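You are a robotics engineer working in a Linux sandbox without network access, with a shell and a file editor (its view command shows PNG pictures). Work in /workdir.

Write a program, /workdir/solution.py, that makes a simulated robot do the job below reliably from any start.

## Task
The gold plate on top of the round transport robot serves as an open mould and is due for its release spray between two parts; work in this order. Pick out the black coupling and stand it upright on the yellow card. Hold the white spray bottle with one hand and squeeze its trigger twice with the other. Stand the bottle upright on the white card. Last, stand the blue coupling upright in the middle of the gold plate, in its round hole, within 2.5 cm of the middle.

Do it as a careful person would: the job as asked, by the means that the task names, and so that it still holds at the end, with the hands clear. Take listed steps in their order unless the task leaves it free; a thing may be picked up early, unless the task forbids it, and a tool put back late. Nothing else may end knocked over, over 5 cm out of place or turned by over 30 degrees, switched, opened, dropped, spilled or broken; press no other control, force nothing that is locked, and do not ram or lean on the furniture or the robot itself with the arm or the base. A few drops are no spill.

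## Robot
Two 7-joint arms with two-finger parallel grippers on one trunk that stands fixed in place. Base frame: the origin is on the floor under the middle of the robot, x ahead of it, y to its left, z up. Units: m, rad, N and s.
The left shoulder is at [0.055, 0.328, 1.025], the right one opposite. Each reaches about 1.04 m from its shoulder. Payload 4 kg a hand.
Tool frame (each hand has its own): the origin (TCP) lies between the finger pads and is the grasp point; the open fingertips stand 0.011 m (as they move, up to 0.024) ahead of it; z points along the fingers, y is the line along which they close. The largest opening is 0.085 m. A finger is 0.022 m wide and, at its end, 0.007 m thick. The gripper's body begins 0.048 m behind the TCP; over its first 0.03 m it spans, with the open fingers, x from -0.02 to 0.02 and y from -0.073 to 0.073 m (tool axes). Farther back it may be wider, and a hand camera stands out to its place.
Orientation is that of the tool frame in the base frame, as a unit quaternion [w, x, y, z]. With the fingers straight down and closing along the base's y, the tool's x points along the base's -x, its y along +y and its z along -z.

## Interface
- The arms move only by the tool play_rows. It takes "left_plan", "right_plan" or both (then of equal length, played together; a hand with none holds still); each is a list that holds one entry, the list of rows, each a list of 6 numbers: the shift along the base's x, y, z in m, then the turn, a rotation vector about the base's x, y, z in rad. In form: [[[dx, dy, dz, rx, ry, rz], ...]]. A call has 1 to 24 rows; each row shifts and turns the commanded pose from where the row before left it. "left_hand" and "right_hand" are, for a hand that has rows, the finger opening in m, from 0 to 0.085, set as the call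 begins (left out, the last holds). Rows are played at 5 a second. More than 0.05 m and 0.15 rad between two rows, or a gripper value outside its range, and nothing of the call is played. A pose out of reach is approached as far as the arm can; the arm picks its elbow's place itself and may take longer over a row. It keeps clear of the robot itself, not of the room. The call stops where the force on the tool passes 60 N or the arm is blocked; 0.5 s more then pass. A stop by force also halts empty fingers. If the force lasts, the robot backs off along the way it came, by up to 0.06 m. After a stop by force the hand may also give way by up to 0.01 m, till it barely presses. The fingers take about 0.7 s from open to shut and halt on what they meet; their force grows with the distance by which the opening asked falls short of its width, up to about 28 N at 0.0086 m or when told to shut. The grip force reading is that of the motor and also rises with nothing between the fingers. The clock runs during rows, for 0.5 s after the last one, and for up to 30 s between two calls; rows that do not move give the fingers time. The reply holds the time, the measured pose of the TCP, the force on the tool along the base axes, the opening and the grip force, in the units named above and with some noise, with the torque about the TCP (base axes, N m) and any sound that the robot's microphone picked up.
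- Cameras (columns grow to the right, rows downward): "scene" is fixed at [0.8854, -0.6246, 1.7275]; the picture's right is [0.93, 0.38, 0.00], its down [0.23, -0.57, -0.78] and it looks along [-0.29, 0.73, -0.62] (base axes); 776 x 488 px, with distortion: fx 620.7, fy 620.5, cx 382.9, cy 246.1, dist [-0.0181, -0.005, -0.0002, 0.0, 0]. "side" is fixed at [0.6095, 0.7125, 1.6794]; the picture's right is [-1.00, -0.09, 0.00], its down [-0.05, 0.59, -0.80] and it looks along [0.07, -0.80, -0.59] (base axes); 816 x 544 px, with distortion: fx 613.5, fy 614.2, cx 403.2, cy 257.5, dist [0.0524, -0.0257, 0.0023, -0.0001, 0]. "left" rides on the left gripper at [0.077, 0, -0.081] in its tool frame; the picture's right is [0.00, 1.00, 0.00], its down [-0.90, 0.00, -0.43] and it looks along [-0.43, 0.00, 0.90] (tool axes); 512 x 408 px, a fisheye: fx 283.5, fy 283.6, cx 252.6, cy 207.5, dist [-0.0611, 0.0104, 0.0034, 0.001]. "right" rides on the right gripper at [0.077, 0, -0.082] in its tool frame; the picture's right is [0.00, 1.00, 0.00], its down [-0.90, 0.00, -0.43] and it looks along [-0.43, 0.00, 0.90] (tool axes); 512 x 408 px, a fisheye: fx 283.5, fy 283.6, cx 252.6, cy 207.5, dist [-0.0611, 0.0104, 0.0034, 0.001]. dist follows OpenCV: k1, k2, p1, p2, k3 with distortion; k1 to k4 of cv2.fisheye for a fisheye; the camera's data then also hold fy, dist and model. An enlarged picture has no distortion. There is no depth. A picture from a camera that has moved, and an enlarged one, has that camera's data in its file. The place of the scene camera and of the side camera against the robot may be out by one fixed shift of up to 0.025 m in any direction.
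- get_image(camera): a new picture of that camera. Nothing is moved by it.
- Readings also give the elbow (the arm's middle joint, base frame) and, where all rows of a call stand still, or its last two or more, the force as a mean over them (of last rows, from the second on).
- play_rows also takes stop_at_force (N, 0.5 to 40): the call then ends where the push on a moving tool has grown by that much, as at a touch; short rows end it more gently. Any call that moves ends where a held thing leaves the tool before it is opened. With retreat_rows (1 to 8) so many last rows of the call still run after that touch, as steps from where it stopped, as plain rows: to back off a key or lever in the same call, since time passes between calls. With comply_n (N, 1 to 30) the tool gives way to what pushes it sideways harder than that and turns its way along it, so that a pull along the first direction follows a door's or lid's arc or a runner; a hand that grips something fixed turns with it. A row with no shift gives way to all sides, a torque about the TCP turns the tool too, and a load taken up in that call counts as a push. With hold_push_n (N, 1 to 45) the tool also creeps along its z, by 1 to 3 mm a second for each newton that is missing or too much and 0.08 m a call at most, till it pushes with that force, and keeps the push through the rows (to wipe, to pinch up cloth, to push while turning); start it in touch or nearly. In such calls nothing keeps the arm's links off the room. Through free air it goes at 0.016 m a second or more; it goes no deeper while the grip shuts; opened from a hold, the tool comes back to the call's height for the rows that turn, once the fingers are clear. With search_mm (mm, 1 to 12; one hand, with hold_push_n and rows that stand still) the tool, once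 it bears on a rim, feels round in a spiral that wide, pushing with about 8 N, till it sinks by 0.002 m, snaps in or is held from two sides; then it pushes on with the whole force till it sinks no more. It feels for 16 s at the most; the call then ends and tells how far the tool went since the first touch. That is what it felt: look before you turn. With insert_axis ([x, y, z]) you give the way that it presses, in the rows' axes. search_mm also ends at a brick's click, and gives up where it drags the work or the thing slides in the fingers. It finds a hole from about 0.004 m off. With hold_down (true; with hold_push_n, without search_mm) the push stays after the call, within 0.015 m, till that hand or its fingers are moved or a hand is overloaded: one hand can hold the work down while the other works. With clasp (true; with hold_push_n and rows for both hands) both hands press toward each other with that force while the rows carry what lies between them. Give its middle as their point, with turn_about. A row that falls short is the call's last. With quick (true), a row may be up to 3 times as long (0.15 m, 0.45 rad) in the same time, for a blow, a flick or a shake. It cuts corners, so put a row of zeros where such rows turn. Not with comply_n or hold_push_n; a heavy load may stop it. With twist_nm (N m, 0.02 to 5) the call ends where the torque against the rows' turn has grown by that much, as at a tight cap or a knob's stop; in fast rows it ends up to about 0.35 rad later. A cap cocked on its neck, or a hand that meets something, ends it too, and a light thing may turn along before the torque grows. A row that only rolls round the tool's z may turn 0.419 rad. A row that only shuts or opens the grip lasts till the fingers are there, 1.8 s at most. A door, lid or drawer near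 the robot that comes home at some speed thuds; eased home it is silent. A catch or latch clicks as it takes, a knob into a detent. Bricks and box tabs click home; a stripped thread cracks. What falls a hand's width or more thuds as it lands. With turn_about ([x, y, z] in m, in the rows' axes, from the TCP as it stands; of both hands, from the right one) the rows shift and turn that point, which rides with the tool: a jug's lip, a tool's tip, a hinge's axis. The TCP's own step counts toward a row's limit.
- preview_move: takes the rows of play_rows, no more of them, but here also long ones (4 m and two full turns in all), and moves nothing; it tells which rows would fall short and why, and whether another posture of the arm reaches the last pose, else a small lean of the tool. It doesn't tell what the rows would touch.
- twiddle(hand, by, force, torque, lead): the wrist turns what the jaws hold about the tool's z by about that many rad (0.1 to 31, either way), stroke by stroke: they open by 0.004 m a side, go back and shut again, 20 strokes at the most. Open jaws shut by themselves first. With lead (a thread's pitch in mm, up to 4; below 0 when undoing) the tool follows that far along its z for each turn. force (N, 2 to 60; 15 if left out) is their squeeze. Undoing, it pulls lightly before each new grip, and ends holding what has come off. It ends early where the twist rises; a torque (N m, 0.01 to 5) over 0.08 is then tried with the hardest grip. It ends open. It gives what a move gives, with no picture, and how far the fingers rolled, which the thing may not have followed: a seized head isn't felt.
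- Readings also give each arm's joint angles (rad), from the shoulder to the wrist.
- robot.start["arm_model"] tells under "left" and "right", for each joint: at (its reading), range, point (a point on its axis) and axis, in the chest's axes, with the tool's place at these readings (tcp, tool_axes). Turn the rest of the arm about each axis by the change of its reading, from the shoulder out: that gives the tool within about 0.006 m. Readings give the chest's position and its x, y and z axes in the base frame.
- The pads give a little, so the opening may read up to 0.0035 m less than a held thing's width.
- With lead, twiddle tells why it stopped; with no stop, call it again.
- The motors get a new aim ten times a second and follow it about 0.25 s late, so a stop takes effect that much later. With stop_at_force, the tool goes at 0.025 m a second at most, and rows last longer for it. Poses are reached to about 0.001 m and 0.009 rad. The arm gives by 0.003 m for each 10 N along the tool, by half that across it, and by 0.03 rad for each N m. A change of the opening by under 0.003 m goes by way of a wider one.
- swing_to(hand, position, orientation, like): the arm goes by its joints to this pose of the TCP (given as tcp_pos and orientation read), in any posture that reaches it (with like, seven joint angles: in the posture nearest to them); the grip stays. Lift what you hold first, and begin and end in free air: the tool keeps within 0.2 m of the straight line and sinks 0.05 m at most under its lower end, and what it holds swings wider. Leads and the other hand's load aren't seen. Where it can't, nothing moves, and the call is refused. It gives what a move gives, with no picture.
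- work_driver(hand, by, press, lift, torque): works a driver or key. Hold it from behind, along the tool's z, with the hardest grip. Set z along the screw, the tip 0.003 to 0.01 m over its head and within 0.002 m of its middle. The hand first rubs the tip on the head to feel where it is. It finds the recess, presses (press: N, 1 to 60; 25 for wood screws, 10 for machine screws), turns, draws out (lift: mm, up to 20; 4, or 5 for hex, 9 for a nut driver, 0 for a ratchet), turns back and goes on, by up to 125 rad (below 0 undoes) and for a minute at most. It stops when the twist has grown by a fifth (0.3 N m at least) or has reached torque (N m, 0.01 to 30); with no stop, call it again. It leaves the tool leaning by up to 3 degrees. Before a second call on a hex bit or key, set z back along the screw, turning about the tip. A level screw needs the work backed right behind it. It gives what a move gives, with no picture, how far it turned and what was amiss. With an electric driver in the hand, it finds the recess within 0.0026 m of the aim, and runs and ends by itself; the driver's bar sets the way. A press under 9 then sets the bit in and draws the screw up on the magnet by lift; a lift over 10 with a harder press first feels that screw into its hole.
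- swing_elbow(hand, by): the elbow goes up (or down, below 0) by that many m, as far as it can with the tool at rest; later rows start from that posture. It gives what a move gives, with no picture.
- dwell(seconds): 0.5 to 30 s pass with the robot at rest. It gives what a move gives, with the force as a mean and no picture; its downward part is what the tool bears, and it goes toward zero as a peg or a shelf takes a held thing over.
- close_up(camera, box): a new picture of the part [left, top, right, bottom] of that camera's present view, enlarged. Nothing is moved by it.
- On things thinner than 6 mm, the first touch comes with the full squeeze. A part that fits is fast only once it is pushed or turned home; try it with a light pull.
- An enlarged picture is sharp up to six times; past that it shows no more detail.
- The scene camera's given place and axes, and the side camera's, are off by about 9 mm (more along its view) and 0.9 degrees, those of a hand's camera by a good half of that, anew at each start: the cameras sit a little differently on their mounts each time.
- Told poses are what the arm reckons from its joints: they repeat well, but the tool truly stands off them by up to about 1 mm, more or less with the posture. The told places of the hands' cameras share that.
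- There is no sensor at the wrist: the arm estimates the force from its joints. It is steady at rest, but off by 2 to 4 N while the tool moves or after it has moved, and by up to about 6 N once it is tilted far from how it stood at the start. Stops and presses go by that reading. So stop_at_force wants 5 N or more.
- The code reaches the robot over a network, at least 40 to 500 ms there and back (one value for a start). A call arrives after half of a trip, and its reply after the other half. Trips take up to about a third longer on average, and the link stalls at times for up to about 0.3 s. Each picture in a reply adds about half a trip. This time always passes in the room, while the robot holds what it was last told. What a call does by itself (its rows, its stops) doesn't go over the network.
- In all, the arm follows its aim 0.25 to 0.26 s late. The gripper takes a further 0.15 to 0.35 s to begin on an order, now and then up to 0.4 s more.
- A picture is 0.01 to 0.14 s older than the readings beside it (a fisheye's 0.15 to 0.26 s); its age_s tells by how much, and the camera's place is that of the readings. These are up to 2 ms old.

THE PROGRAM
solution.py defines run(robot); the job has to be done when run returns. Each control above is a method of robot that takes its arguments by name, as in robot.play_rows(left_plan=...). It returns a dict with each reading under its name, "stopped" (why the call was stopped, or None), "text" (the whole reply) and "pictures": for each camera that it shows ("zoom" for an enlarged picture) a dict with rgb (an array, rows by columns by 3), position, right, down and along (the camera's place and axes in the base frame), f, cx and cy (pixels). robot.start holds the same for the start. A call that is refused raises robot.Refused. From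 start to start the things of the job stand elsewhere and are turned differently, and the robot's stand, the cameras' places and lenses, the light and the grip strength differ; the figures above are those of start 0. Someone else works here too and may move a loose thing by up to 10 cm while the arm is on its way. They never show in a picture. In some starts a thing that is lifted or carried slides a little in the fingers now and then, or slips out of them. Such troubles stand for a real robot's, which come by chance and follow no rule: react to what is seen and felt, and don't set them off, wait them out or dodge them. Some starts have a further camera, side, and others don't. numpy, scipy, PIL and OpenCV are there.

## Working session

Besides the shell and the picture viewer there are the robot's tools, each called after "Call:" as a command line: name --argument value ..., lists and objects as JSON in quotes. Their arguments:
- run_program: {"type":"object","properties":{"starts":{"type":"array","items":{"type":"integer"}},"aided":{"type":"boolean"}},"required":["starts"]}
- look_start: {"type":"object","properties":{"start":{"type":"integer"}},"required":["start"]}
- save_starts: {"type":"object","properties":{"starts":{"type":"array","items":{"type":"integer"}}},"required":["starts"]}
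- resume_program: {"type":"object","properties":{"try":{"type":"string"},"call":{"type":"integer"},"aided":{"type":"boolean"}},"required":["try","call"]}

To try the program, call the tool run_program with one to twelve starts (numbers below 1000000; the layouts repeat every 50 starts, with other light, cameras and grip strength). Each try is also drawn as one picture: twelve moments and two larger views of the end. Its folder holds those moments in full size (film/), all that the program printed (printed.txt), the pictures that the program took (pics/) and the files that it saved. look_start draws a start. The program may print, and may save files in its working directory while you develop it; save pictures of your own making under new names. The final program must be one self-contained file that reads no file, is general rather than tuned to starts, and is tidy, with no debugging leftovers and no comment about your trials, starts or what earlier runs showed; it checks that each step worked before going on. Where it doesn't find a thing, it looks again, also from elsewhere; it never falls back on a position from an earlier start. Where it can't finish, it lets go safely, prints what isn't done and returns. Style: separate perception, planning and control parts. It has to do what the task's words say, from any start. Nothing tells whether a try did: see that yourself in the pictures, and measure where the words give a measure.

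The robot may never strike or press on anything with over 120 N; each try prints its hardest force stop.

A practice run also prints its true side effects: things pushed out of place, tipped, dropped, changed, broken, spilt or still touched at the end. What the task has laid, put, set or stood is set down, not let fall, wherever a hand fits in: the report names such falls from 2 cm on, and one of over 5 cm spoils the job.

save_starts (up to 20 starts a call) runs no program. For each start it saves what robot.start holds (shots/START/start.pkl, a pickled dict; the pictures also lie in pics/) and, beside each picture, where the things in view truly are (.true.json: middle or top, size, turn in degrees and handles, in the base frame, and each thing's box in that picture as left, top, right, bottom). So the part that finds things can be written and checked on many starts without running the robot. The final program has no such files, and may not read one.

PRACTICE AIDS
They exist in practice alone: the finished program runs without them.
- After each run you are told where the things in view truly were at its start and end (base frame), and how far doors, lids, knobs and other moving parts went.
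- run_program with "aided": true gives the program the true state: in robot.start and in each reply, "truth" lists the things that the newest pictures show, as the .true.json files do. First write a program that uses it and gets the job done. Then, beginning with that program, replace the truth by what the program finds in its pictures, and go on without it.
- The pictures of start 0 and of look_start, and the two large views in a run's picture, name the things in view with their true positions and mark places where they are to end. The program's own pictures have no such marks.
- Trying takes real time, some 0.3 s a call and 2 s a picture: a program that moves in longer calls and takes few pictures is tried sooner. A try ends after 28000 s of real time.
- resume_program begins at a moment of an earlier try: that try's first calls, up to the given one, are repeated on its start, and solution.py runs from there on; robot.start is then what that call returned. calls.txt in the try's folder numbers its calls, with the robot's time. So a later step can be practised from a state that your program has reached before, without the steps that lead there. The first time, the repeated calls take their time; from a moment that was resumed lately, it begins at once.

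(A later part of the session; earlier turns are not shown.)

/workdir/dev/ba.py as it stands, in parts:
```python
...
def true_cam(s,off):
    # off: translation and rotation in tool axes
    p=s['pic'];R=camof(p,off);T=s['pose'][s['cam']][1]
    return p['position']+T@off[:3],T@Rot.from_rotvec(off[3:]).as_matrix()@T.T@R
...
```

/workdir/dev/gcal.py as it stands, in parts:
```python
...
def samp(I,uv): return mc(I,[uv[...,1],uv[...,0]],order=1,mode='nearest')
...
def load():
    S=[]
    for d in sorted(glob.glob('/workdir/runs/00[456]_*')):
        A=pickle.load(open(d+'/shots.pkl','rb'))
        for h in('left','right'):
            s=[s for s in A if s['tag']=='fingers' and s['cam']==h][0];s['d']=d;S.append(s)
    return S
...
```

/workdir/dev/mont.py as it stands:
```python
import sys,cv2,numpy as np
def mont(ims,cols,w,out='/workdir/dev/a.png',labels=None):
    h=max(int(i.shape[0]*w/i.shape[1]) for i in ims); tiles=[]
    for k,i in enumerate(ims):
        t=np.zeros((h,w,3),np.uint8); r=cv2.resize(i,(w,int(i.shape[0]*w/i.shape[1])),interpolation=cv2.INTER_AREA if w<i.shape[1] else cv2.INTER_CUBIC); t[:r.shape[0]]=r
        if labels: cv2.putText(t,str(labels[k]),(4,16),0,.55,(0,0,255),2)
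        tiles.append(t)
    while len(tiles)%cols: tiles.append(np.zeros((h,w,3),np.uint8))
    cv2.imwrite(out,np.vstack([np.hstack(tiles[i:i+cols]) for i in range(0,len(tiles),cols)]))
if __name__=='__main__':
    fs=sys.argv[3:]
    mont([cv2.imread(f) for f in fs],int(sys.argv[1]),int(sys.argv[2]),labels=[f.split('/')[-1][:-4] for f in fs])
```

View /workdir/dev/a.png

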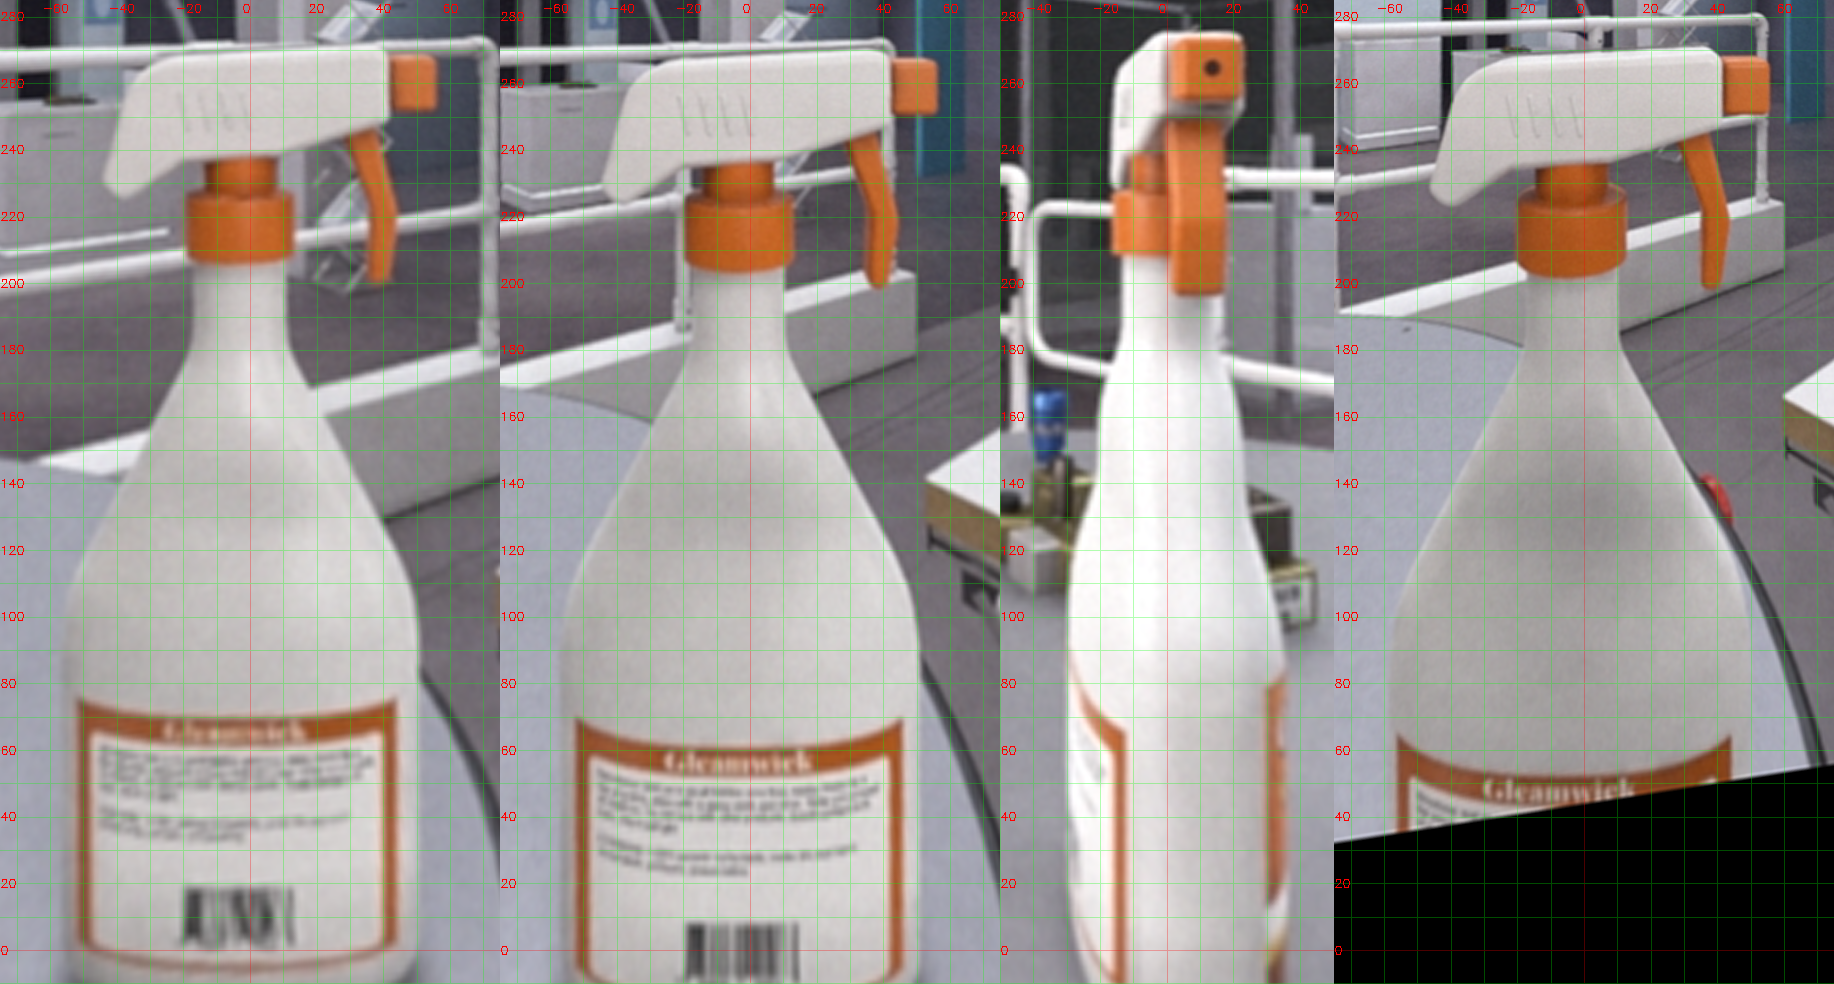

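View /workdir/dev/b.png

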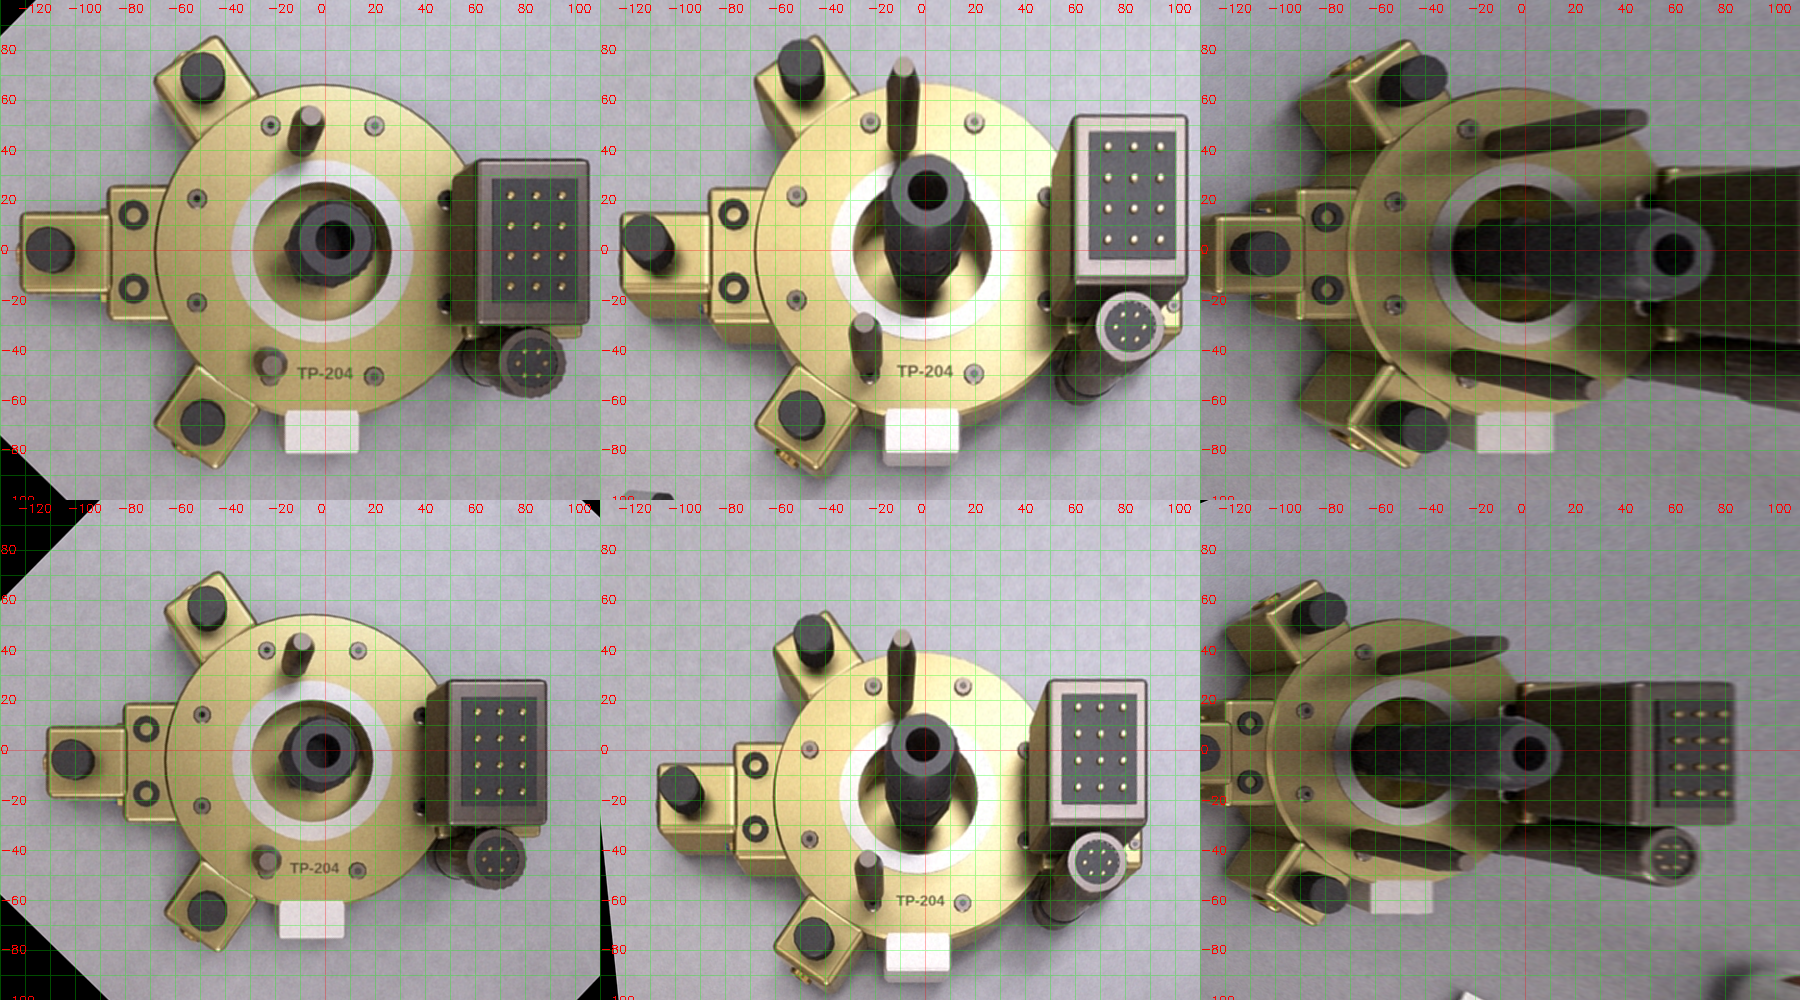

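```bash
cd /workdir
cat > dev/col.py <<'E'
import sys;sys.path.insert(0,'/workdir/dev')
from gcal import *
O=pickle.load(open('/workdir/dev/offs2.pkl','rb'));rows={};ims=[];rad=[]
def pw(s,X,off):
    c,R=true_cam(s,off);q=(X-c)@R;p=s['pic'];return q[...,:2]/q[...,2:]*p['f']+[p['cx'],p['cy']]
for d in sorted(glob.glob('/workdir/runs/006_*')):
    A=pickle.load(open(d+'/shots.pkl','rb'));k=d.split('start')[1];T=__import__('json').load(open(f'/workdir/shots/{k}/pics/000_scene.true.json'))['things']
    g=lambda n,i=0:[t for t in T if t['name']==n][i]
    def at(t,pts):
        y=np.radians(t['yaw']);R=Rot.from_rotvec([0,0,y]).as_matrix();return np.r_[t['centre'][:2],1.04]+np.array(pts)@R.T*1e-3
    for s in A:
        if s['tag']!='table': continue
        off=O[(d.split('/')[-1],s['cam'])];im=s['pic']['rgb'].astype(float);ims.append(s['pic']['rgb'][:,:,::-1])
        def col(X):
            uv=pw(s,X,off);return np.median(np.stack([samp(im[...,c],uv) for c in range(3)],1),0)
        gr=[(x,y,2) for x in range(-50,51,20) for y in(-25,0,25)];an=np.linspace(0,6.28,24)
        tab=col(at(g('large tool plate'),[(170*np.cos(a),170*np.sin(a),0) for a in an]))
        rows.setdefault('table',[]).append(np.r_[tab.mean(),tab/tab.mean()])
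        for n,X in dict(yellow=at(g('index card',0),gr),white=at(g('index card',1),gr),gold=at(g('large tool plate'),[(9.6+52*np.cos(a),52*np.sin(a),28) for a in an]),ring=at(g('large tool plate'),[(9.6+32*np.cos(a),32*np.sin(a),28) for a in an]),
             block=at(g('large tool plate'),[(78,y,50) for y in range(-20,21,10)]),blue=at(g('blue coupling'),[(0,0,z) for z in(15,30,35,40)]),black=at(g('black coupling'),[(0,0,z) for z in(35,40,45,50)]),collar=at(g('spray bottle'),[(3,0,z) for z in(205,208,211)]),body=at(g('spray bottle'),[(3,0,z) for z in(110,130,150)])).items():
            c=col(X)/tab;rows.setdefault(n,[]).append([c.max(),(c[0]-c[1])/c.max(),(c[1]-c[2])/c.max(),c.mean()])
for n,v in rows.items(): v=np.array(v);print('%7s'%n,v.min(0).round(2),np.median(v,0).round(2),v.max(0).round(2))
print(s['pic']['f'],s['pic']['cx'],s['pic']['cy']);mont(ims,6,320)
E
python3 dev/col.py
```

```text
  table [134.2    0.92   0.96   0.98] [164.9    1.     0.98   1.03] [196.19   1.04   1.     1.1 ]
 yellow [1.29 0.04 0.54 0.94] [1.4  0.12 0.57 1.02] [1.49 0.14 0.6  1.07]
  white [ 1.27 -0.03  0.01  1.25] [ 1.37 -0.    0.05  1.34] [1.52 0.01 0.07 1.49]
   gold [0.56 0.05 0.21 0.46] [0.79 0.1  0.27 0.66] [1.26 0.14 0.29 1.08]
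   ring [ 0.56 -0.02  0.03  0.51] [0.81 0.03 0.08 0.78] [1.46 0.07 0.12 1.42]
  block [0.39 0.02 0.02 0.36] [0.47 0.05 0.07 0.44] [1.29 0.09 0.11 1.24]
   blue [ 0.49 -0.26 -0.41  0.36] [ 0.62 -0.2  -0.31  0.44] [ 0.86 -0.13 -0.21  0.59]
  black [ 0.22  0.01 -0.05  0.22] [ 0.26  0.05 -0.01  0.25] [0.32 0.09 0.02 0.31]
 collar [0.73 0.47 0.24 0.43] [0.99 0.5  0.32 0.56] [1.23 0.53 0.36 0.68]
   body [ 1.05 -0.    0.03  1.  ] [1.2  0.02 0.07 1.16] [1.5  0.03 0.1  1.45]
259.3 250.3 95.5
```

View /workdir/dev/a.png

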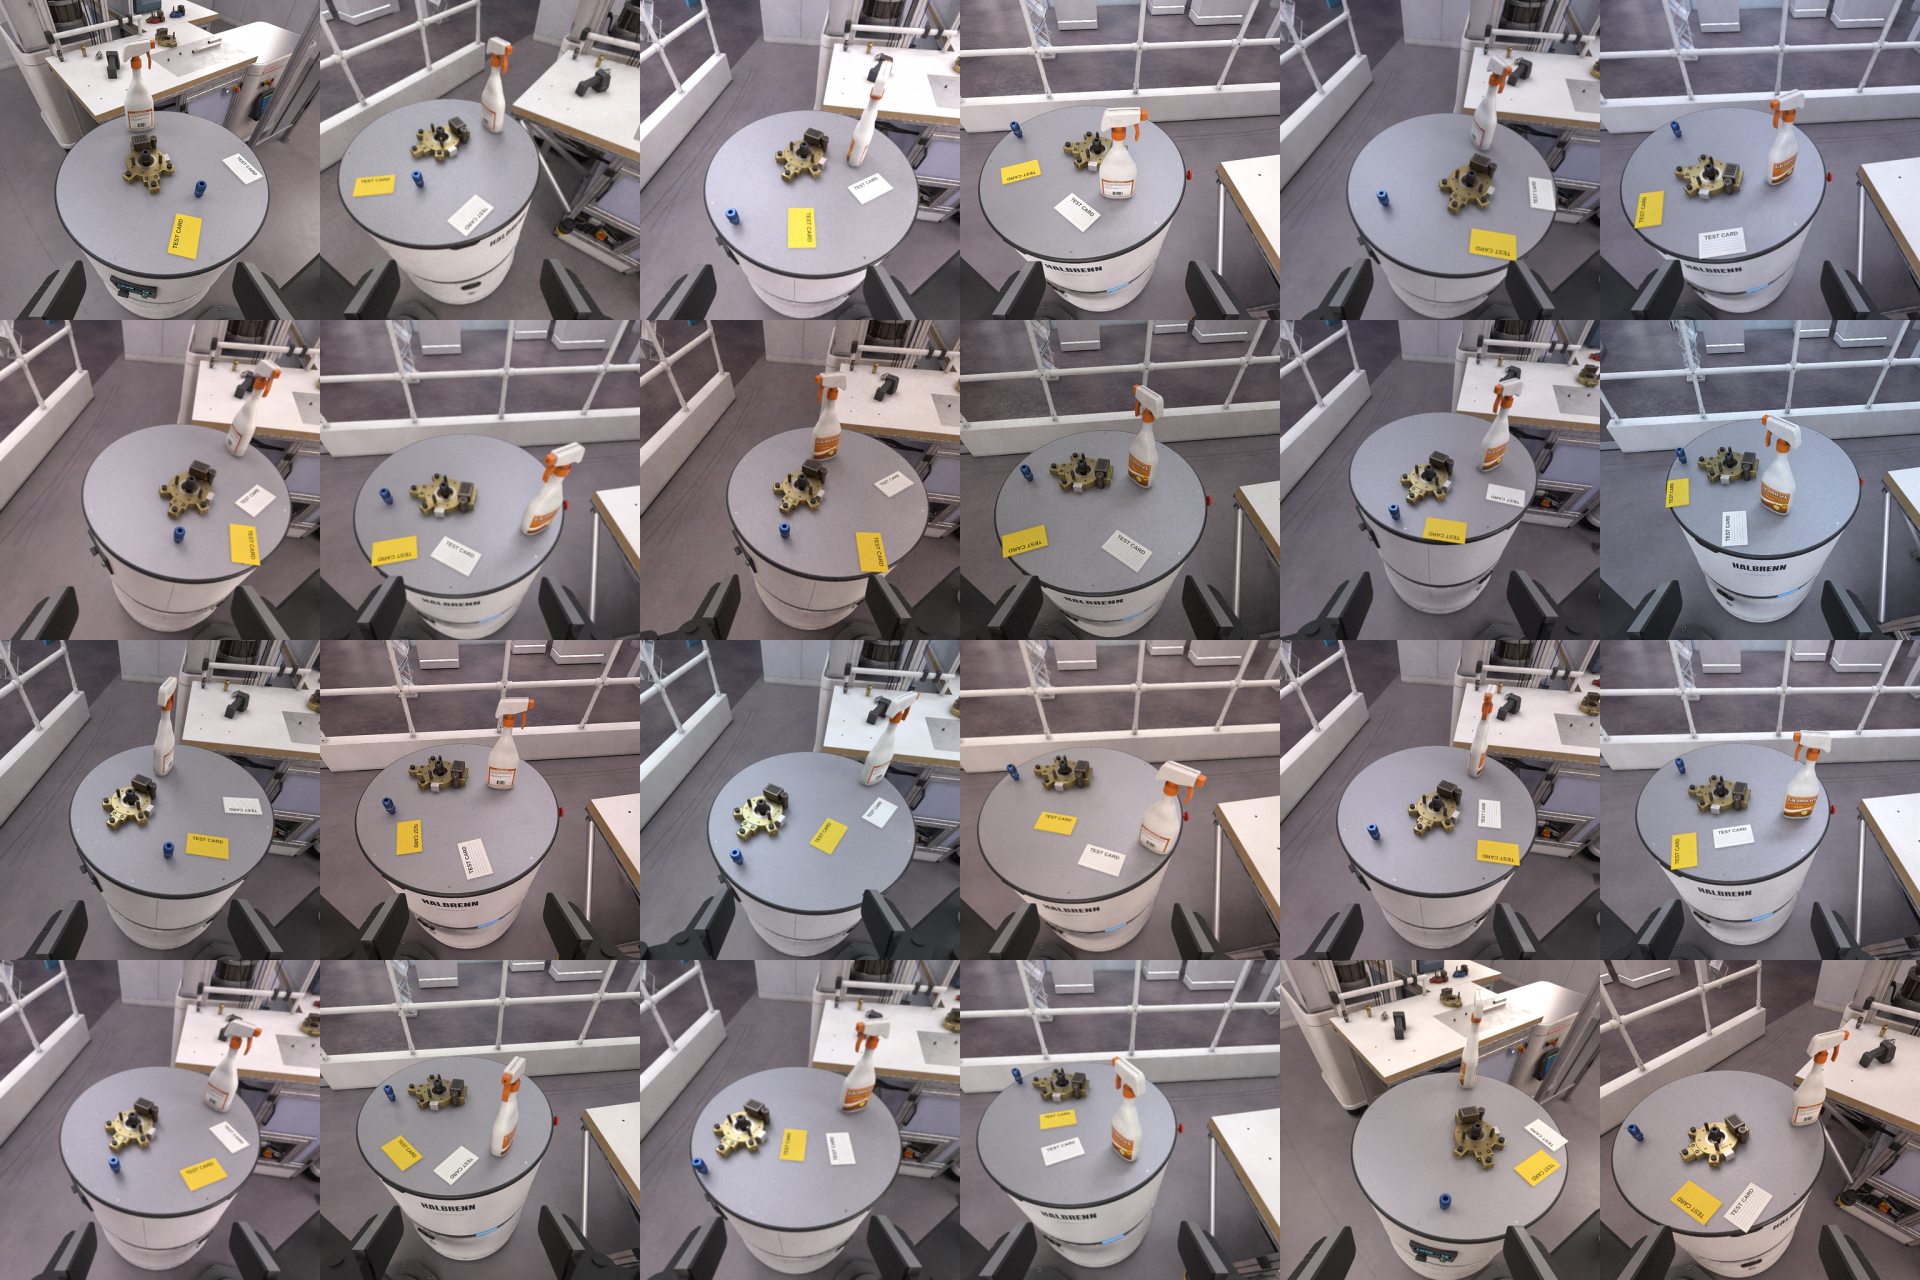

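```bash
mkdir -p /workdir/src; cd /workdir/src; cat > 10_geometry.py <<'E'
"""Change the part in an open mould, with release spray in between.

The black coupling goes from the gold plate to the yellow card. One hand then aims the spray
bottle at the plate while the other squeezes its trigger twice, the bottle goes to the white
card, and the blue coupling goes into the plate's hole.

Parts: geometry, models, perception, planning, control, job.
Poses are 4 x 4 matrices in the base frame; lengths are in m unless marked as mm.
"""
from collections import namedtuple
from itertools import product

import cv2
import numpy as np
from scipy.ndimage import map_coordinates
from scipy.optimize import least_squares, minimize
from scipy.spatial import ConvexHull
from scipy.spatial.transform import Rotation

DEG = np.pi / 180
SIDES = ("left", "right")


class Setback(Exception):
    """A step did not go as planned; the scene has to be looked at afresh."""


# ======================================================================================
# Geometry
# ======================================================================================

def rigid(position=(0, 0, 0), turn=(0, 0, 0)):
    """The pose with this position and this rotation vector."""
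    pose = np.eye(4)
    pose[:3, :3] = cv2.Rodrigues(np.array(turn, float))[0]
    pose[:3, 3] = position
    return pose


def invert(pose):
    return np.linalg.inv(pose)


def apply(pose, points):
    return np.asarray(points) @ pose[:3, :3].T + pose[:3, 3]


def turn_between(first, second):
    """The rotation vector, in base axes, that takes the first pose's axes to the second's."""
    return Rotation.from_matrix(second[:3, :3] @ first[:3, :3].T).as_rotvec()


def separation(first, second):
    """The distance and the angle between two poses."""
    return (np.linalg.norm(second[:3, 3] - first[:3, 3]),
            np.linalg.norm(turn_between(first, second)))


def nudged(pose, shift=(0, 0, 0), turn=(0, 0, 0)):
    """The pose shifted, and turned about its own origin, in base axes."""
    result = rigid(turn=turn) @ pose
    result[:3, 3] = pose[:3, 3] + shift
    return result


def raised(pose, height):
    return nudged(pose, (0, 0, height))


def backed(tool, distance):
    return tool @ rigid((0, 0, -distance))


def line(first, second, step, swing):
    """Poses on the straight way from the first to the second, the first left out."""
    shift, turn = second[:3, 3] - first[:3, 3], turn_between(first, second)
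    count = int(np.ceil(max(np.linalg.norm(shift) / step, np.linalg.norm(turn) / swing, 1e-6)))
    return [nudged(first, shift * k / count, turn * k / count) for k in range(1, count + 1)]


def tool_pose(point, heading, dip):
    """A tool at the point that closes level, its camera on top, pointing down by the dip."""
    level = np.array([[0, 0, 1, 0], [0, -1, 0, 0], [1, 0, 0, 0], [0, 0, 0, 1.0]])
    return rigid(point, (0, 0, heading)) @ rigid(turn=(0, dip, 0)) @ level


def bearing(vector):
    return np.arctan2(vector[1], vector[0])


def wrap(angle):
    return (angle + np.pi) % (2 * np.pi) - np.pi


def lean(pose):
    """The angle between a pose's z axis and the vertical."""
    return np.arccos(np.clip(pose[2, 2], -1, 1))


def disc_grid(centre, radius, step):
    ticks = np.arange(-int(radius / step), int(radius / step) + 1) * step
    grid = np.array(list(product(ticks, ticks)))
    return grid[np.linalg.norm(grid, axis=1) <= radius] + centre[:2]


E
cat > 20_models.py <<'E'
# ======================================================================================
# Models: the shapes of the things, of the transport robot's top and of the gripper
# ======================================================================================

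TOP_Z = 1.04
TOP_RADIUS = 0.333
CARD_THICKNESS = 0.0015
HOLE_FLOOR = 0.008
NOZZLE = np.array([0.059, 0, 0.2595])

BLACK, BLUE = "black coupling", "blue coupling"
YELLOW, WHITE = "yellow card", "white card"
PLATE, BOTTLE = "gold plate", "spray bottle"
STANDING = "standing"

COLOURS = ("any", "orange", "label", "plastic", "yellow", "white", "gold", "steel", "blue", "black")

Decal = namedtuple("Decal", "colour points normal")


def oval(a, z, b=None, at=(0, 0), power=2.0, count=16):
    """Points round a level oval with the half axes a and b."""
    angles = np.arange(count) * 2 * np.pi / count
    unit = np.c_[np.cos(angles), np.sin(angles)]
    unit = np.sign(unit) * np.abs(unit) ** (2 / power)
    return np.c_[unit * (a, b or a) + at, np.full(count, z)]


def lathe(*levels, at=(0, 0), count=16):
    """A round body from (radius, height) pairs."""
    return np.vstack([oval(radius, z, at=at, count=count) for radius, z in levels])


def block(xs, ys, zs, turn=0.0):
    return apply(rigid(turn=(0, 0, turn)), list(product(xs, ys, zs)))


def slab(outline, half_width):
    """A flat body from its outline in x and z."""
    return np.array([(x, y, z) for x, z in outline for y in (-half_width, half_width)])


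class Part:
    """A convex piece of a thing, given in mm, with what is printed on it."""

    def __init__(self, colour, points, decals=()):
        self.colour = COLOURS.index(colour)
        self.points = np.asarray(points) / 1000
        self.centre = self.points.mean(axis=0)
        self.radius = np.linalg.norm(self.points - self.centre, axis=1).max()
        self.planes = np.unique(ConvexHull(self.points).equations.round(5), axis=0)
        self.decals = [Decal(COLOURS.index(name), np.asarray(outline) / 1000, np.asarray(normal))
                       for name, outline, normal in decals]

    def distance(self, points):
        """A lower bound of each point's distance from the part; below zero inside it."""
        return (points @ self.planes[:, :3].T + self.planes[:, 3]).max(axis=1)


class Shape:
    """A thing: its parts, the ways it can rest, and points (mm) that show its key colour."""

    def __init__(self, parts, key, probes, rests=None, period=2 * np.pi):
        self.parts = parts
        self.key = COLOURS.index(key)
        self.probes = np.asarray(probes) / 1000
        self.rests = {STANDING: np.eye(4), **(rests or {})}
        self.period = period
        self.points = np.vstack([part.points for part in parts])
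        low, high = self.points.min(axis=0), self.points.max(axis=0)
        self.centre = (low + high) / 2
        self.radius = np.linalg.norm(self.points - self.centre, axis=1).max()


def coupling_shape(colour):
    """Origin under the threaded foot, z along the axis."""
    parts = [Part(colour, lathe((10, 0), (10, 9))),
             Part(colour, lathe((14.3, 9), (14.3, 18))),
             Part("any", lathe((12, 18), (12, 25))),
             Part(colour, lathe((14, 25), (15, 37), (15, 49), (12, 55)))]
    probes = [(0, 0, z) for z in (5, 13, 30, 38, 46, 52)]
    return Shape(parts, colour, probes, {"lying": rigid((-0.0275, 0, 0.0145), (0, 90 * DEG, 0))},
                 period=0)


def card_shape(colour):
    probes = list(product((-52, -26, 0, 26, 52), (-28, 0, 28), (1,)))
    return Shape([Part(colour, block((-63.5, 63.5), (-38, 38), (0.5, 1.5)))], colour, probes,
                 period=np.pi)


def plate_shape():
    """Origin under the middle of the hole, x toward the connector block."""
    up = (0, 0, 1)
    parts = [Part("gold", lathe((66, 0), (66, 28), count=24),
                  [("steel", oval(36, 28), up), ("any", oval(28, 28), up)]),
             Part("gold", block((-86, -64), (-26, 26), (0, 28))),
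             Part("gold", block((55, 103), (-34, 34), (0, 26))),
             Part("any", block((48, 88), (-29, 29), (26, 61))),
             Part("any", lathe((12, 10), (12, 61), at=(68, -43), count=8)),
             Part("steel", block((-15, 15), (-81, -63), (3, 29)))]
    parts += [Part("any", lathe((5.8, 28), (5.8, 54), (3.8, 61), at=pin, count=12))
              for pin in ((-8.5, 43), (-22, -44))]
    probes = [oval(52, 28, count=12)]
    for angle, inner in ((125 * DEG, 66), (-125 * DEG, 66), (np.pi, 86)):
        outward = np.array([np.cos(angle), np.sin(angle)])
        parts.append(Part("gold", block((inner, inner + 33), (-15.5, 15.5), (0, 28), angle)))
        parts.append(Part("any", lathe((9, 28), (9, 36), at=outward * (inner + 20), count=8)))
        probes.append(block((inner + 4, inner + 28), (-11, 11), (26,), angle))
    return Shape(parts, "gold", np.vstack(probes))


def bottle_shape():
    """Origin under the neck, z up the axis, x the way the nozzle points."""
    def flank(x):
        return 29 * (1 - abs(x / 52) ** 3) ** (1 / 3)

    def label(colour, side, edges, low, high):
        return [(colour, [(x, side * flank(x), z) for x in (a, b) for z in (low, high)],
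                 (flank(a) - flank(b), side * (b - a), 0)) for a, b in zip(edges, edges[1:])]

    edges = (-45, -34, -15, 15, 34, 45)
    labels = (label("label", 1, edges, 16, 88) + label("label", -1, edges, 16, 88)
              + label("plastic", -1, (-41.5, -34, -15, 15, 34, 41.5), 18, 77))
    levels = ((48, 26, 0, 3), (52, 29, 6, 3), (52, 29, 92, 3), (47, 27.5, 110, 2.8),
              (39, 25, 127, 2.5), (23, 19, 160, 2.2), (14.5, 14.3, 180, 2))
    body = np.vstack([oval(a, z, b, power=power) for a, b, z, power in levels])
    parts = [Part("plastic", body, labels),
             Part("plastic", lathe((14, 180), (14, 207))),
             Part("orange", lathe((16.3, 207), (16.3, 227))),
             Part("orange", lathe((10.5, 227), (10.5, 238))),
             Part("plastic", slab([(-19, 238), (10, 239), (45, 250), (45, 267), (41, 270),
                                   (-24, 267)], 11)),
             Part("plastic", slab([(-19, 238), (-24, 267), (-34, 261), (-41, 230), (-36, 226)], 11)),
             Part("orange", block((45, 59), (-8, 8), (251, 268))),
             Part("orange", slab([(33, 245), (41, 247), (47, 220), (40, 220)], 7.5)),
             Part("orange", slab([(40, 220), (47, 220), (44, 200), (38.5, 200)], 7.5))]
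    probes = [(52, 0, 259), (55, 0, 262), (39, 0, 236), (43, 0, 220), (42, 0, 205),
              (0, 0, 212), (8, 8, 212), (8, -8, 212), (-8, 8, 212), (-8, -8, 212)]
    rests = {"on its front": rigid((0, -0.1, 0.029), (-90 * DEG, 0, 0)),
             "on its back": rigid((0, 0.1, 0.029), (90 * DEG, 0, 0))}
    return Shape(parts, "orange", probes, rests)


SHAPES = {BOTTLE: bottle_shape(), PLATE: plate_shape(),
          BLUE: coupling_shape("blue"), BLACK: coupling_shape("black"),
          YELLOW: card_shape("yellow"), WHITE: card_shape("white")}

WRIST_LENGTH = 0.31
UPPER_ARM, FOREARM = 0.421, 0.314
LINK_RADIUS = 0.048
LENS = np.array([0.077, 0, -0.0815])
LENS_AXES = np.array([[0, -0.9027, -0.4303], [1, 0, 0], [0, -0.4303, 0.9027]])


def hand_balls(gap):
    """Balls (x, y, z, radius) in the tool frame that fill the hand and wrist at this opening."""
    half = 500 * gap
    tip = np.sqrt(57 ** 2 - (half - 5) ** 2) - 32
    finger = [(x, half + 3.5, tip - back, 3.6)
              for x in (-7.5, -2.5, 2.5, 7.5) for back in np.linspace(3.5, 34, 6)]
    finger += [(x, half + out, tip - back, radius) for x in (-3, 3)
               for out, back, radius in ((6, 12, 5.5), (7, 20, 6), (9, 29, 7), (11, 37, 8))]
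    joint, root = np.array([half + 8, tip - 44]), np.array([13, -80])
    finger += [(x, *(joint + share * (root - joint)), 7)
               for x in (-11, 0, 11) for share in (0, 0.2, 0.4, 0.6)]
    finger += [(x, half * share + out, (tip - 11) * share - back, 11) for x in (-4, 4)
               for share, out, back in ((1, 19, 42), (0.85, 27, 55), (0.6, 35, 68), (0.3, 38, 82))]
    finger = np.array(finger)
    body = [(x, y, -60, 12) for x in (-8, 8) for y in (-12, 0, 12)]
    body += [(0, y, -82, 25) for y in (-16, 16)] + [(0, 0, -112, 42)]
    body += [(0, 0, -back, 1000 * LINK_RADIUS) for back in range(150, 320, 32)]
    body += [(x, y, z, 17) for y in (-8, 8) for x, z in ((80, -94), (66, -104), (50, -118))]
    body += [(56, y, -168, 22) for y in (-28, 0, 28)]
    return np.vstack([finger, finger * (1, -1, 1, 1), body]) / 1000


def placed_balls(pose, balls):
    return np.c_[apply(pose, balls[:, :3]), balls[:, 3]]


def link_balls(first, second):
    return np.c_[np.linspace(first, second, 9), np.full(9, LINK_RADIUS)]


def gripper_edges():
    """Edges of the open gripper in the tool frame: points, directions, and ways to the light side.

    They are the sides of the pads and the rims of the holes in the inner links.
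    """
    rows = []
    for first, second, count, light in (((11, 44.05, -24.5), (11, 44.05, 7), 10, (0, 1, 0)),
                                        ((11, 49.02, -24.5), (11, 49.02, -1), 6, (0, -1, 0)),
                                        ((-11, 42.5, -24.5), (-11, 42.5, 6), 10, (-1, 0, 0)),
                                        ((-6, 42.5, 11), (6, 42.5, 11), 6, (0, 0, 1)),
                                        ((11, 45.5, -26.52), (11, 47.5, -26.52), 3, (0, 0, 1))):
        along = np.subtract(second, first)
        rows += [(point, along / np.linalg.norm(along), light)
                 for point in np.linspace(first, second, count)]
    for hole, angle in product(((16.95, 30.63, -56.82), (16.95, 24.83, -63.62)), range(0, 360, 30)):
        out = np.array([0, np.cos(angle * DEG), np.sin(angle * DEG)])
        rows.append((hole + 1.21 * out, (0, -out[2], out[1]), out))
    rows = np.array(rows, float)
    points, along, light = np.concatenate([rows, rows * (1, -1, 1)]).transpose(1, 0, 2)
    return points / 1000, along, light


E
cat > 30_perception.py <<'E'
# ======================================================================================
# Perception: models are matched to the colours in enlarged pictures of the hand cameras
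# ======================================================================================

Match = namedtuple("Match", "pose score agreement seen")


def picture_pose(picture):
    """The camera's pose as a picture tells it: x right, y down, z along the view."""
    pose = rigid(picture["position"])
    axes = np.column_stack([picture["right"], picture["down"], picture["along"]])
    pose[:3, :3] = Rotation.from_matrix(axes).as_matrix()
    return pose


def pinhole(picture, points):
    """The pixels of points that are given in the camera's frame."""
    depth = np.maximum(points[..., 2:], 0.01)
    return points[..., :2] / depth * picture["f"] + (picture["cx"], picture["cy"])


def sample(image, pixels):
    return map_coordinates(image, [pixels[..., 1], pixels[..., 0]], order=1, mode="nearest")


def log_grey(picture, blur):
    return cv2.GaussianBlur(np.log(picture["rgb"].mean(axis=2) + 12), (0, 0), blur)


def fit_mount(picture, told):
    """The camera's true pose in the tool frame, from a picture of the open gripper, or None."""
    points, along, light = gripper_edges()

    def pixels(where, error):
        return pinhole(picture, apply(invert(nudged(told, error[:3], error[3:])), where))

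    grey, error = log_grey(picture, 1.5), np.zeros(6)
    for span, count in ((0.021, 29), (0.0015, 7)):
        shifts = error[:3] + np.array(list(product(np.linspace(-span, span, count), repeat=3)))
        lighter, darker = (sample(grey, pixels(points + side * light - shifts[:, None], np.zeros(6)))
                           for side in (0.0012, -0.0012))
        error[:3] = shifts[np.tanh((lighter - darker) / 0.4).mean(axis=1).argmax()]

    grey = np.exp(log_grey(picture, 0.8))
    for span in (4, 3, 2):
        at = pixels(points, error)
        normal = (pixels(points + 1e-4 * along, error) - at) @ np.array([[0, 1], [-1, 0]])
        normal /= np.linalg.norm(normal, axis=1, keepdims=True)
        normal *= np.sign(((pixels(points + 1e-4 * light, error) - at) * normal).sum(1))[:, None]
        steps = np.arange(-span, span + 0.01, 0.2)
        rise = np.stack([sample(grey, at + (step + 0.6) * normal)
                         - sample(grey, at + (step - 0.6) * normal) for step in steps], axis=1)
        edge = steps[rise.argmax(axis=1)]
        sharp = (rise.max(axis=1) > 0.05 * sample(grey, at)) & (np.abs(edge) < span - 0.1)
        found = at + edge[:, None] * normal

        def misfit(trial):
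            off = ((pixels(points, trial) - found) * normal).sum(axis=1) * sharp
            return np.r_[off / 0.4, trial[:3] / 0.005, trial[3:] / 0.006]

        result = least_squares(misfit, error, loss="soft_l1", x_scale=0.01)
        error = result.x
    if (sharp & (np.abs(result.fun[:-6]) < 2)).mean() < 0.6:
        return None
    return nudged(told, error[:3], error[3:])


def colour_maps(rgb, grey):
    """For each of COLOURS, how well each pixel suits it, from -1 to 1; grey is the top's colour."""
    def above(value, limit, width):
        return np.clip((value - limit) / width, -1, 1)

    def all_of(*maps):
        return np.minimum.reduce(maps)

    red, green, blue = cv2.split(cv2.GaussianBlur((rgb / grey).astype(np.float32), (0, 0), 0.7))
    value = np.maximum.reduce([red, green, blue]) + 0.02
    redness, yellowness = (red - green) / value, (green - blue) / value
    warmth = redness + yellowness
    orange = all_of(above(redness, 0.28, 0.1), above(yellowness, 0.06, 0.08), above(value, 0.25, 0.1))
    yellow = all_of(above(yellowness, 0.38, 0.1), above(-redness, -0.3, 0.1), above(value, 0.85, 0.2))
    gold = all_of(above(yellowness, 0.14, 0.06), above(-redness, -0.3, 0.08), -yellow)
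    white = all_of(above((red + green + blue) / 3, 1.15, 0.1), above(-np.abs(warmth), -0.22, 0.08))
    maps = {"any": 0 * value, "orange": orange, "label": 0.25 * orange + 0.05,
            "plastic": -0.3 * np.maximum(orange, 0) + 0.02 * white,
            "yellow": yellow, "white": white, "gold": gold, "steel": -gold,
            "blue": above(-warmth, 0.22, 0.1),
            "black": all_of(above(-value, -0.58, 0.12), above(-np.abs(warmth), -0.24, 0.08))}
    return np.stack([maps[name] for name in COLOURS])


class View:
    """One enlarged picture, with its camera's true pose and the arms as they stood."""

    def __init__(self, picture, pose, arms):
        self.picture, self.pose, self.arms = picture, pose, arms
        self.to_camera = invert(pose)
        self.size = np.array(picture["rgb"].shape[1::-1])
        self.colours = self.maps = self.open = None

    def pixels(self, points):
        return pinhole(self.picture, apply(self.to_camera, points))

    def inside(self, pixels):
        return ((pixels >= 0) & (pixels <= self.size - 1)).all(axis=-1)

    def distance(self, points):
        return np.linalg.norm(points - self.pose[:3, 3], axis=-1)

    def balance(self, top_centre, earlier):
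        """Judge colours against the bare top; its colour is returned, for later pictures."""
        rgb, data = self.picture["rgb"], self.picture
        rows, columns = np.mgrid[0:self.size[1]:4, 0:self.size[0]:4].reshape(2, -1)
        rays = np.c_[columns - data["cx"], rows - data["cy"], np.full(rows.size, data["f"])]
        rays = rays @ self.pose[:3, :3].T
        ground = self.pose[:3, 3] + rays * (TOP_Z - self.pose[2, 3]) / np.minimum(rays[:, 2:], -1)
        on_top = np.linalg.norm(ground[:, :2] - top_centre, axis=1) < TOP_RADIUS - 0.01
        shades = rgb[rows[on_top], columns[on_top]].astype(float)
        grey = np.median(shades, axis=0) if earlier is None else earlier
        ratios = shades / grey
        level = ratios.mean(axis=1)
        bare = (np.ptp(ratios, axis=1) < 0.1 * level) & (level > 0.65) & (level < 1.45)
        if bare.sum() > 400:
            typical = np.percentile(level[bare], 40)
            grey = np.median(shades[bare & (np.abs(level - typical) < 0.12)], axis=0)
        self.colours = colour_maps(rgb, grey)
        return grey

    def disregard(self, outlines, nearer_than):
        """Leave out of matching what these convex bodies, or arms this near the camera, cover."""
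        hidden = np.zeros(self.size[::-1], np.uint8)
        for points in outlines:
            if apply(self.to_camera, points)[:, 2].min() > 0.02:
                cv2.fillConvexPoly(hidden, cv2.convexHull(self.pixels(points).astype(np.int32)), 1)
        hidden = cv2.dilate(hidden, np.ones((5, 5), np.uint8))
        local = apply(self.to_camera, self.arms[:, :3])
        for centre, radius, pixel in zip(local, self.arms[:, 3], pinhole(self.picture, local)):
            if centre[2] > 1.6 * radius + 0.015 and np.linalg.norm(centre) < nearer_than:
                size = self.picture["f"] * (radius + 0.002) * np.linalg.norm(centre) / centre[2] ** 2
                cv2.circle(hidden, (int(pixel[0]), int(pixel[1])), int(size), 1, -1)
        self.open = 1 - hidden
        self.maps = self.colours * self.open

    def paint(self, shape, pose):
        """The thing's colour numbers as this view would show them, and where in the picture."""
        to_camera = self.to_camera @ pose
        eye = invert(to_camera)[:3, 3]
        pixels = pinhole(self.picture, apply(to_camera, shape.points))
        low = np.clip(pixels.min(axis=0), 0, self.size - 1).astype(int)
        high = np.clip(pixels.max(axis=0) + 2, low + 1, self.size).astype(int)
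        canvas = np.zeros((high - low)[::-1], np.uint8)
        for part in sorted(shape.parts, key=lambda part: -part.distance(eye[None])[0]):
            facing = [decal for decal in part.decals if (eye - decal.points[0]) @ decal.normal > 0]
            for piece in [part] + facing:
                outline = (pinhole(self.picture, apply(to_camera, piece.points)) - low) * 16
                cv2.fillConvexPoly(canvas, cv2.convexHull(outline.astype(np.int32)), piece.colour,
                                   shift=4)
        return canvas, np.s_[low[1]:high[1], low[0]:high[0]]

    def evidence(self, shape, pose):
        """For the thing at this pose: the whole support, that of its key colour, and the area
        of that colour in open view. All are areas at the thing, weighted by nearness."""
        canvas, window = self.paint(shape, pose)
        suits = np.take_along_axis(self.maps[(slice(None), *window)], canvas[None], axis=0)[0]
        key = canvas == shape.key
        distance = self.distance(apply(pose, shape.centre))
        weight = (distance / self.picture["f"]) ** 2 * min(0.3 / distance, 1.5)
        return weight * np.array([suits.sum(), suits[key].sum(), self.open[window][key].sum()])


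def judge(shape, pose, views):
    score, key, area = sum(view.evidence(shape, pose) for view in views)
    return Match(pose, score, key / max(area, 1e-9), area)


def refine(shape, views, place, steps, rounds=2):
    """The best match near place(0); place turns parameters, of the sizes in steps, into a pose."""
    steps, best = np.array(steps), np.zeros(len(steps))
    for scale in 0.4 ** np.arange(rounds):
        simplex = best + scale * np.vstack([np.zeros(len(steps)), np.eye(len(steps))])
        best = minimize(lambda x: -judge(shape, place(x * steps), views).score, best,
                        method="Nelder-Mead", options={"initial_simplex": simplex, "xatol": 0.08 * scale,
                                                       "fatol": np.inf, "maxfev": 35 * len(steps)}).x
    return judge(shape, place(best * steps), views)


def is_round(shape, pose):
    """Whether turning the thing about the vertical changes nothing."""
    return shape.period == 0 and abs(pose[2, 2]) > 0.99


def refine_resting(shape, views, pose, rounds=2):
    """The best match for a thing that may only slide and turn on what it rests on."""
    if is_round(shape, pose):
        return refine(shape, views, lambda x: nudged(pose, (*x, 0)), (0.005, 0.005), rounds)
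    pivot = rigid(apply(pose, shape.centre))
    return refine(shape, views, lambda x: pivot @ rigid((x[0], x[1], 0), (0, 0, x[2]))
                  @ invert(pivot) @ pose, (0.007, 0.007, 0.15), rounds)


def search(shape, views, rest, places):
    """The best match for a thing that rests in this way at any of these places, turned any way."""
    count = 1 if is_round(shape, rest) else round((shape.period or 2 * np.pi) / (15 * DEG))
    turns = [rigid(turn=(0, 0, 15 * DEG * k)) @ rest for k in range(count)]
    support = np.zeros((count, len(places)))
    for view in views:
        blur = 0.003 * view.picture["f"] / view.distance(places.mean(axis=0))
        suits = cv2.GaussianBlur(view.maps[shape.key], (0, 0), blur)
        for k, turn in enumerate(turns):
            pixels = view.pixels(places[:, None] + apply(turn, shape.probes))
            support[k] += (sample(suits, pixels) * view.inside(pixels)).mean(axis=1)
    matches = []
    for _ in range(40):
        k, index = np.unravel_index(support.argmax(), support.shape)
        matches.append(judge(shape, nudged(turns[k], places[index]), views))
        near = np.linalg.norm(places - places[index], axis=1) < 0.2 * shape.radius
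        support[np.ix_(np.arange(k - 1, k + 2) % count, near)] = -np.inf
    matches.sort(key=lambda match: -match.score)
    matches = [refine_resting(shape, views, match.pose, rounds=1) for match in matches[:4]]
    return max(matches, key=lambda match: match.score)


def find_top(views):
    """The middle of the round top, from the step from its grey to its black rim, or None."""
    rim = oval(1, 0, count=72)
    greys = [log_grey(view.picture, 1.0) for view in views]
    centre = np.array([0.7, 0.0])
    for radius, step in ((0.35, 0.007), (0.008, 0.002)):
        places = disc_grid(centre, radius, step)
        places = np.c_[places, np.full(len(places), TOP_Z)][:, None]
        contrast = 0
        for view, grey in zip(views, greys):
            inner, outer = (sample(grey, view.pixels(places + rim * (TOP_RADIUS + side)))
                            for side in (-0.007, 0.005))
            contrast = contrast + np.tanh((inner - outer) / 0.3).mean(axis=1) / len(views)
        centre = places[contrast.argmax(), 0, :2]
    return centre if contrast.max() > 0.45 else None


E
cd /workdir; cat > dev/off1.py <<'E'
import pickle,glob,json,time,sys
src=''.join(open(f).read() for f in sorted(glob.glob('/workdir/src/[123]0_*.py')));exec(src)
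np.set_printoptions(precision=1,suppress=True,linewidth=200)
def T4(pr): T=np.eye(4);T[:3,3],T[:3,:3]=pr;return T
def truth_pose(t):
    y=t['yaw']*DEG;p=rigid([*t['centre'][:2],t['foot_top_z'][0]],(0,0,y))
    if t['name']=='spray bottle': return p@rigid((.003,0,0),(0,0,np.pi))
    if t['name']=='large tool plate': return p@rigid((.0096,0,0))
    return p
def truths(T):
    g=lambda n,i=0:truth_pose([t for t in T if t['name']==n][i])
    return {BOTTLE:g('spray bottle'),PLATE:g('large tool plate'),BLUE:g(BLUE),BLACK:g(BLACK),YELLOW:g('index card'),WHITE:g('index card',1)}
if __name__=='__main__':
  for d in sorted(glob.glob('/workdir/runs/006_*')):
    A=pickle.load(open(d+'/shots.pkl','rb'));k=d.split('start')[1];TR=truths(json.load(open(f'/workdir/shots/{k}/pics/000_scene.true.json'))['things'])
    views=[];t0=time.time()
    for h in SIDES:
        s=[s for s in A if s['tag']=='fingers' and s['cam']==h][0];tool=T4(s['pose'][h]);told=invert(tool)@picture_pose(s['pic']);told[:3,:3]=Rotation.from_matrix(LENS_AXES).as_matrix()
        m=fit_mount(s['pic'],told)
        s=[s for s in A if s['tag']=='table' and s['cam']==h][0]
        views.append(View(s['pic'],picture_pose(s['pic'])@invert(told)@m,np.vstack([placed_balls(T4(s['pose'][g]),hand_balls(.085)) for g in SIDES])))
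    t1=time.time();c=find_top(views);out=f'{k:>2} cal{t1-t0:.1f}s top{c.round(3).tolist()} {time.time()-t1:.1f}s '
    if k=='0':
        for v in views:
            g=log_grey(v.picture,.5);print([(round(r,3),round(float(np.median(sample(g,v.pixels(np.r_[c,TOP_Z]+oval(r,0,count=72))))),1)) for r in np.arange(.31,.36,.004)])
    for v in views: v.balance(c,None)
    found={}
    for n,sh in SHAPES.items():
        t1=time.time()
        for v in views: v.disregard([apply(found[o],p.points) for o in found for p in SHAPES[o].parts if not(n==BLACK and o==PLATE and p.colour) and not (n==BLUE and o==PLATE)],9)
        g=disc_grid(c,TOP_RADIUS-.01,.01);m=search(sh,views,np.eye(4),np.c_[g,np.full(len(g),TR[n][2,3])]);found[n]=m.pose
        e=(m.pose[:2,3]-TR[n][:2,3])*1e3;a=wrap(bearing(m.pose[:3,0])-bearing(TR[n][:3,0]));a=0 if not sh.period else (a+sh.period/2)%sh.period-sh.period/2
        out+=f'|{n[:4]} {e[0]:+.0f},{e[1]:+.0f},{a/DEG:+.0f} a{m.agreement:.2f} s{m.score*1e4:.0f} {time.time()-t1:.1f}s'
    print(out)
E
python3 dev/off1.py
```

```text
Traceback (most recent call last):
  File "/workdir/dev/off1.py", line 22, in <module>
    t1=time.time();c=find_top(views);out=f'{k:>2} cal{t1-t0:.1f}s top{c.round(3).tolist()} {time.time()-t1:.1f}s '
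                                                                      ^^^^^^^
AttributeError: 'NoneType' object has no attribute 'round'
```

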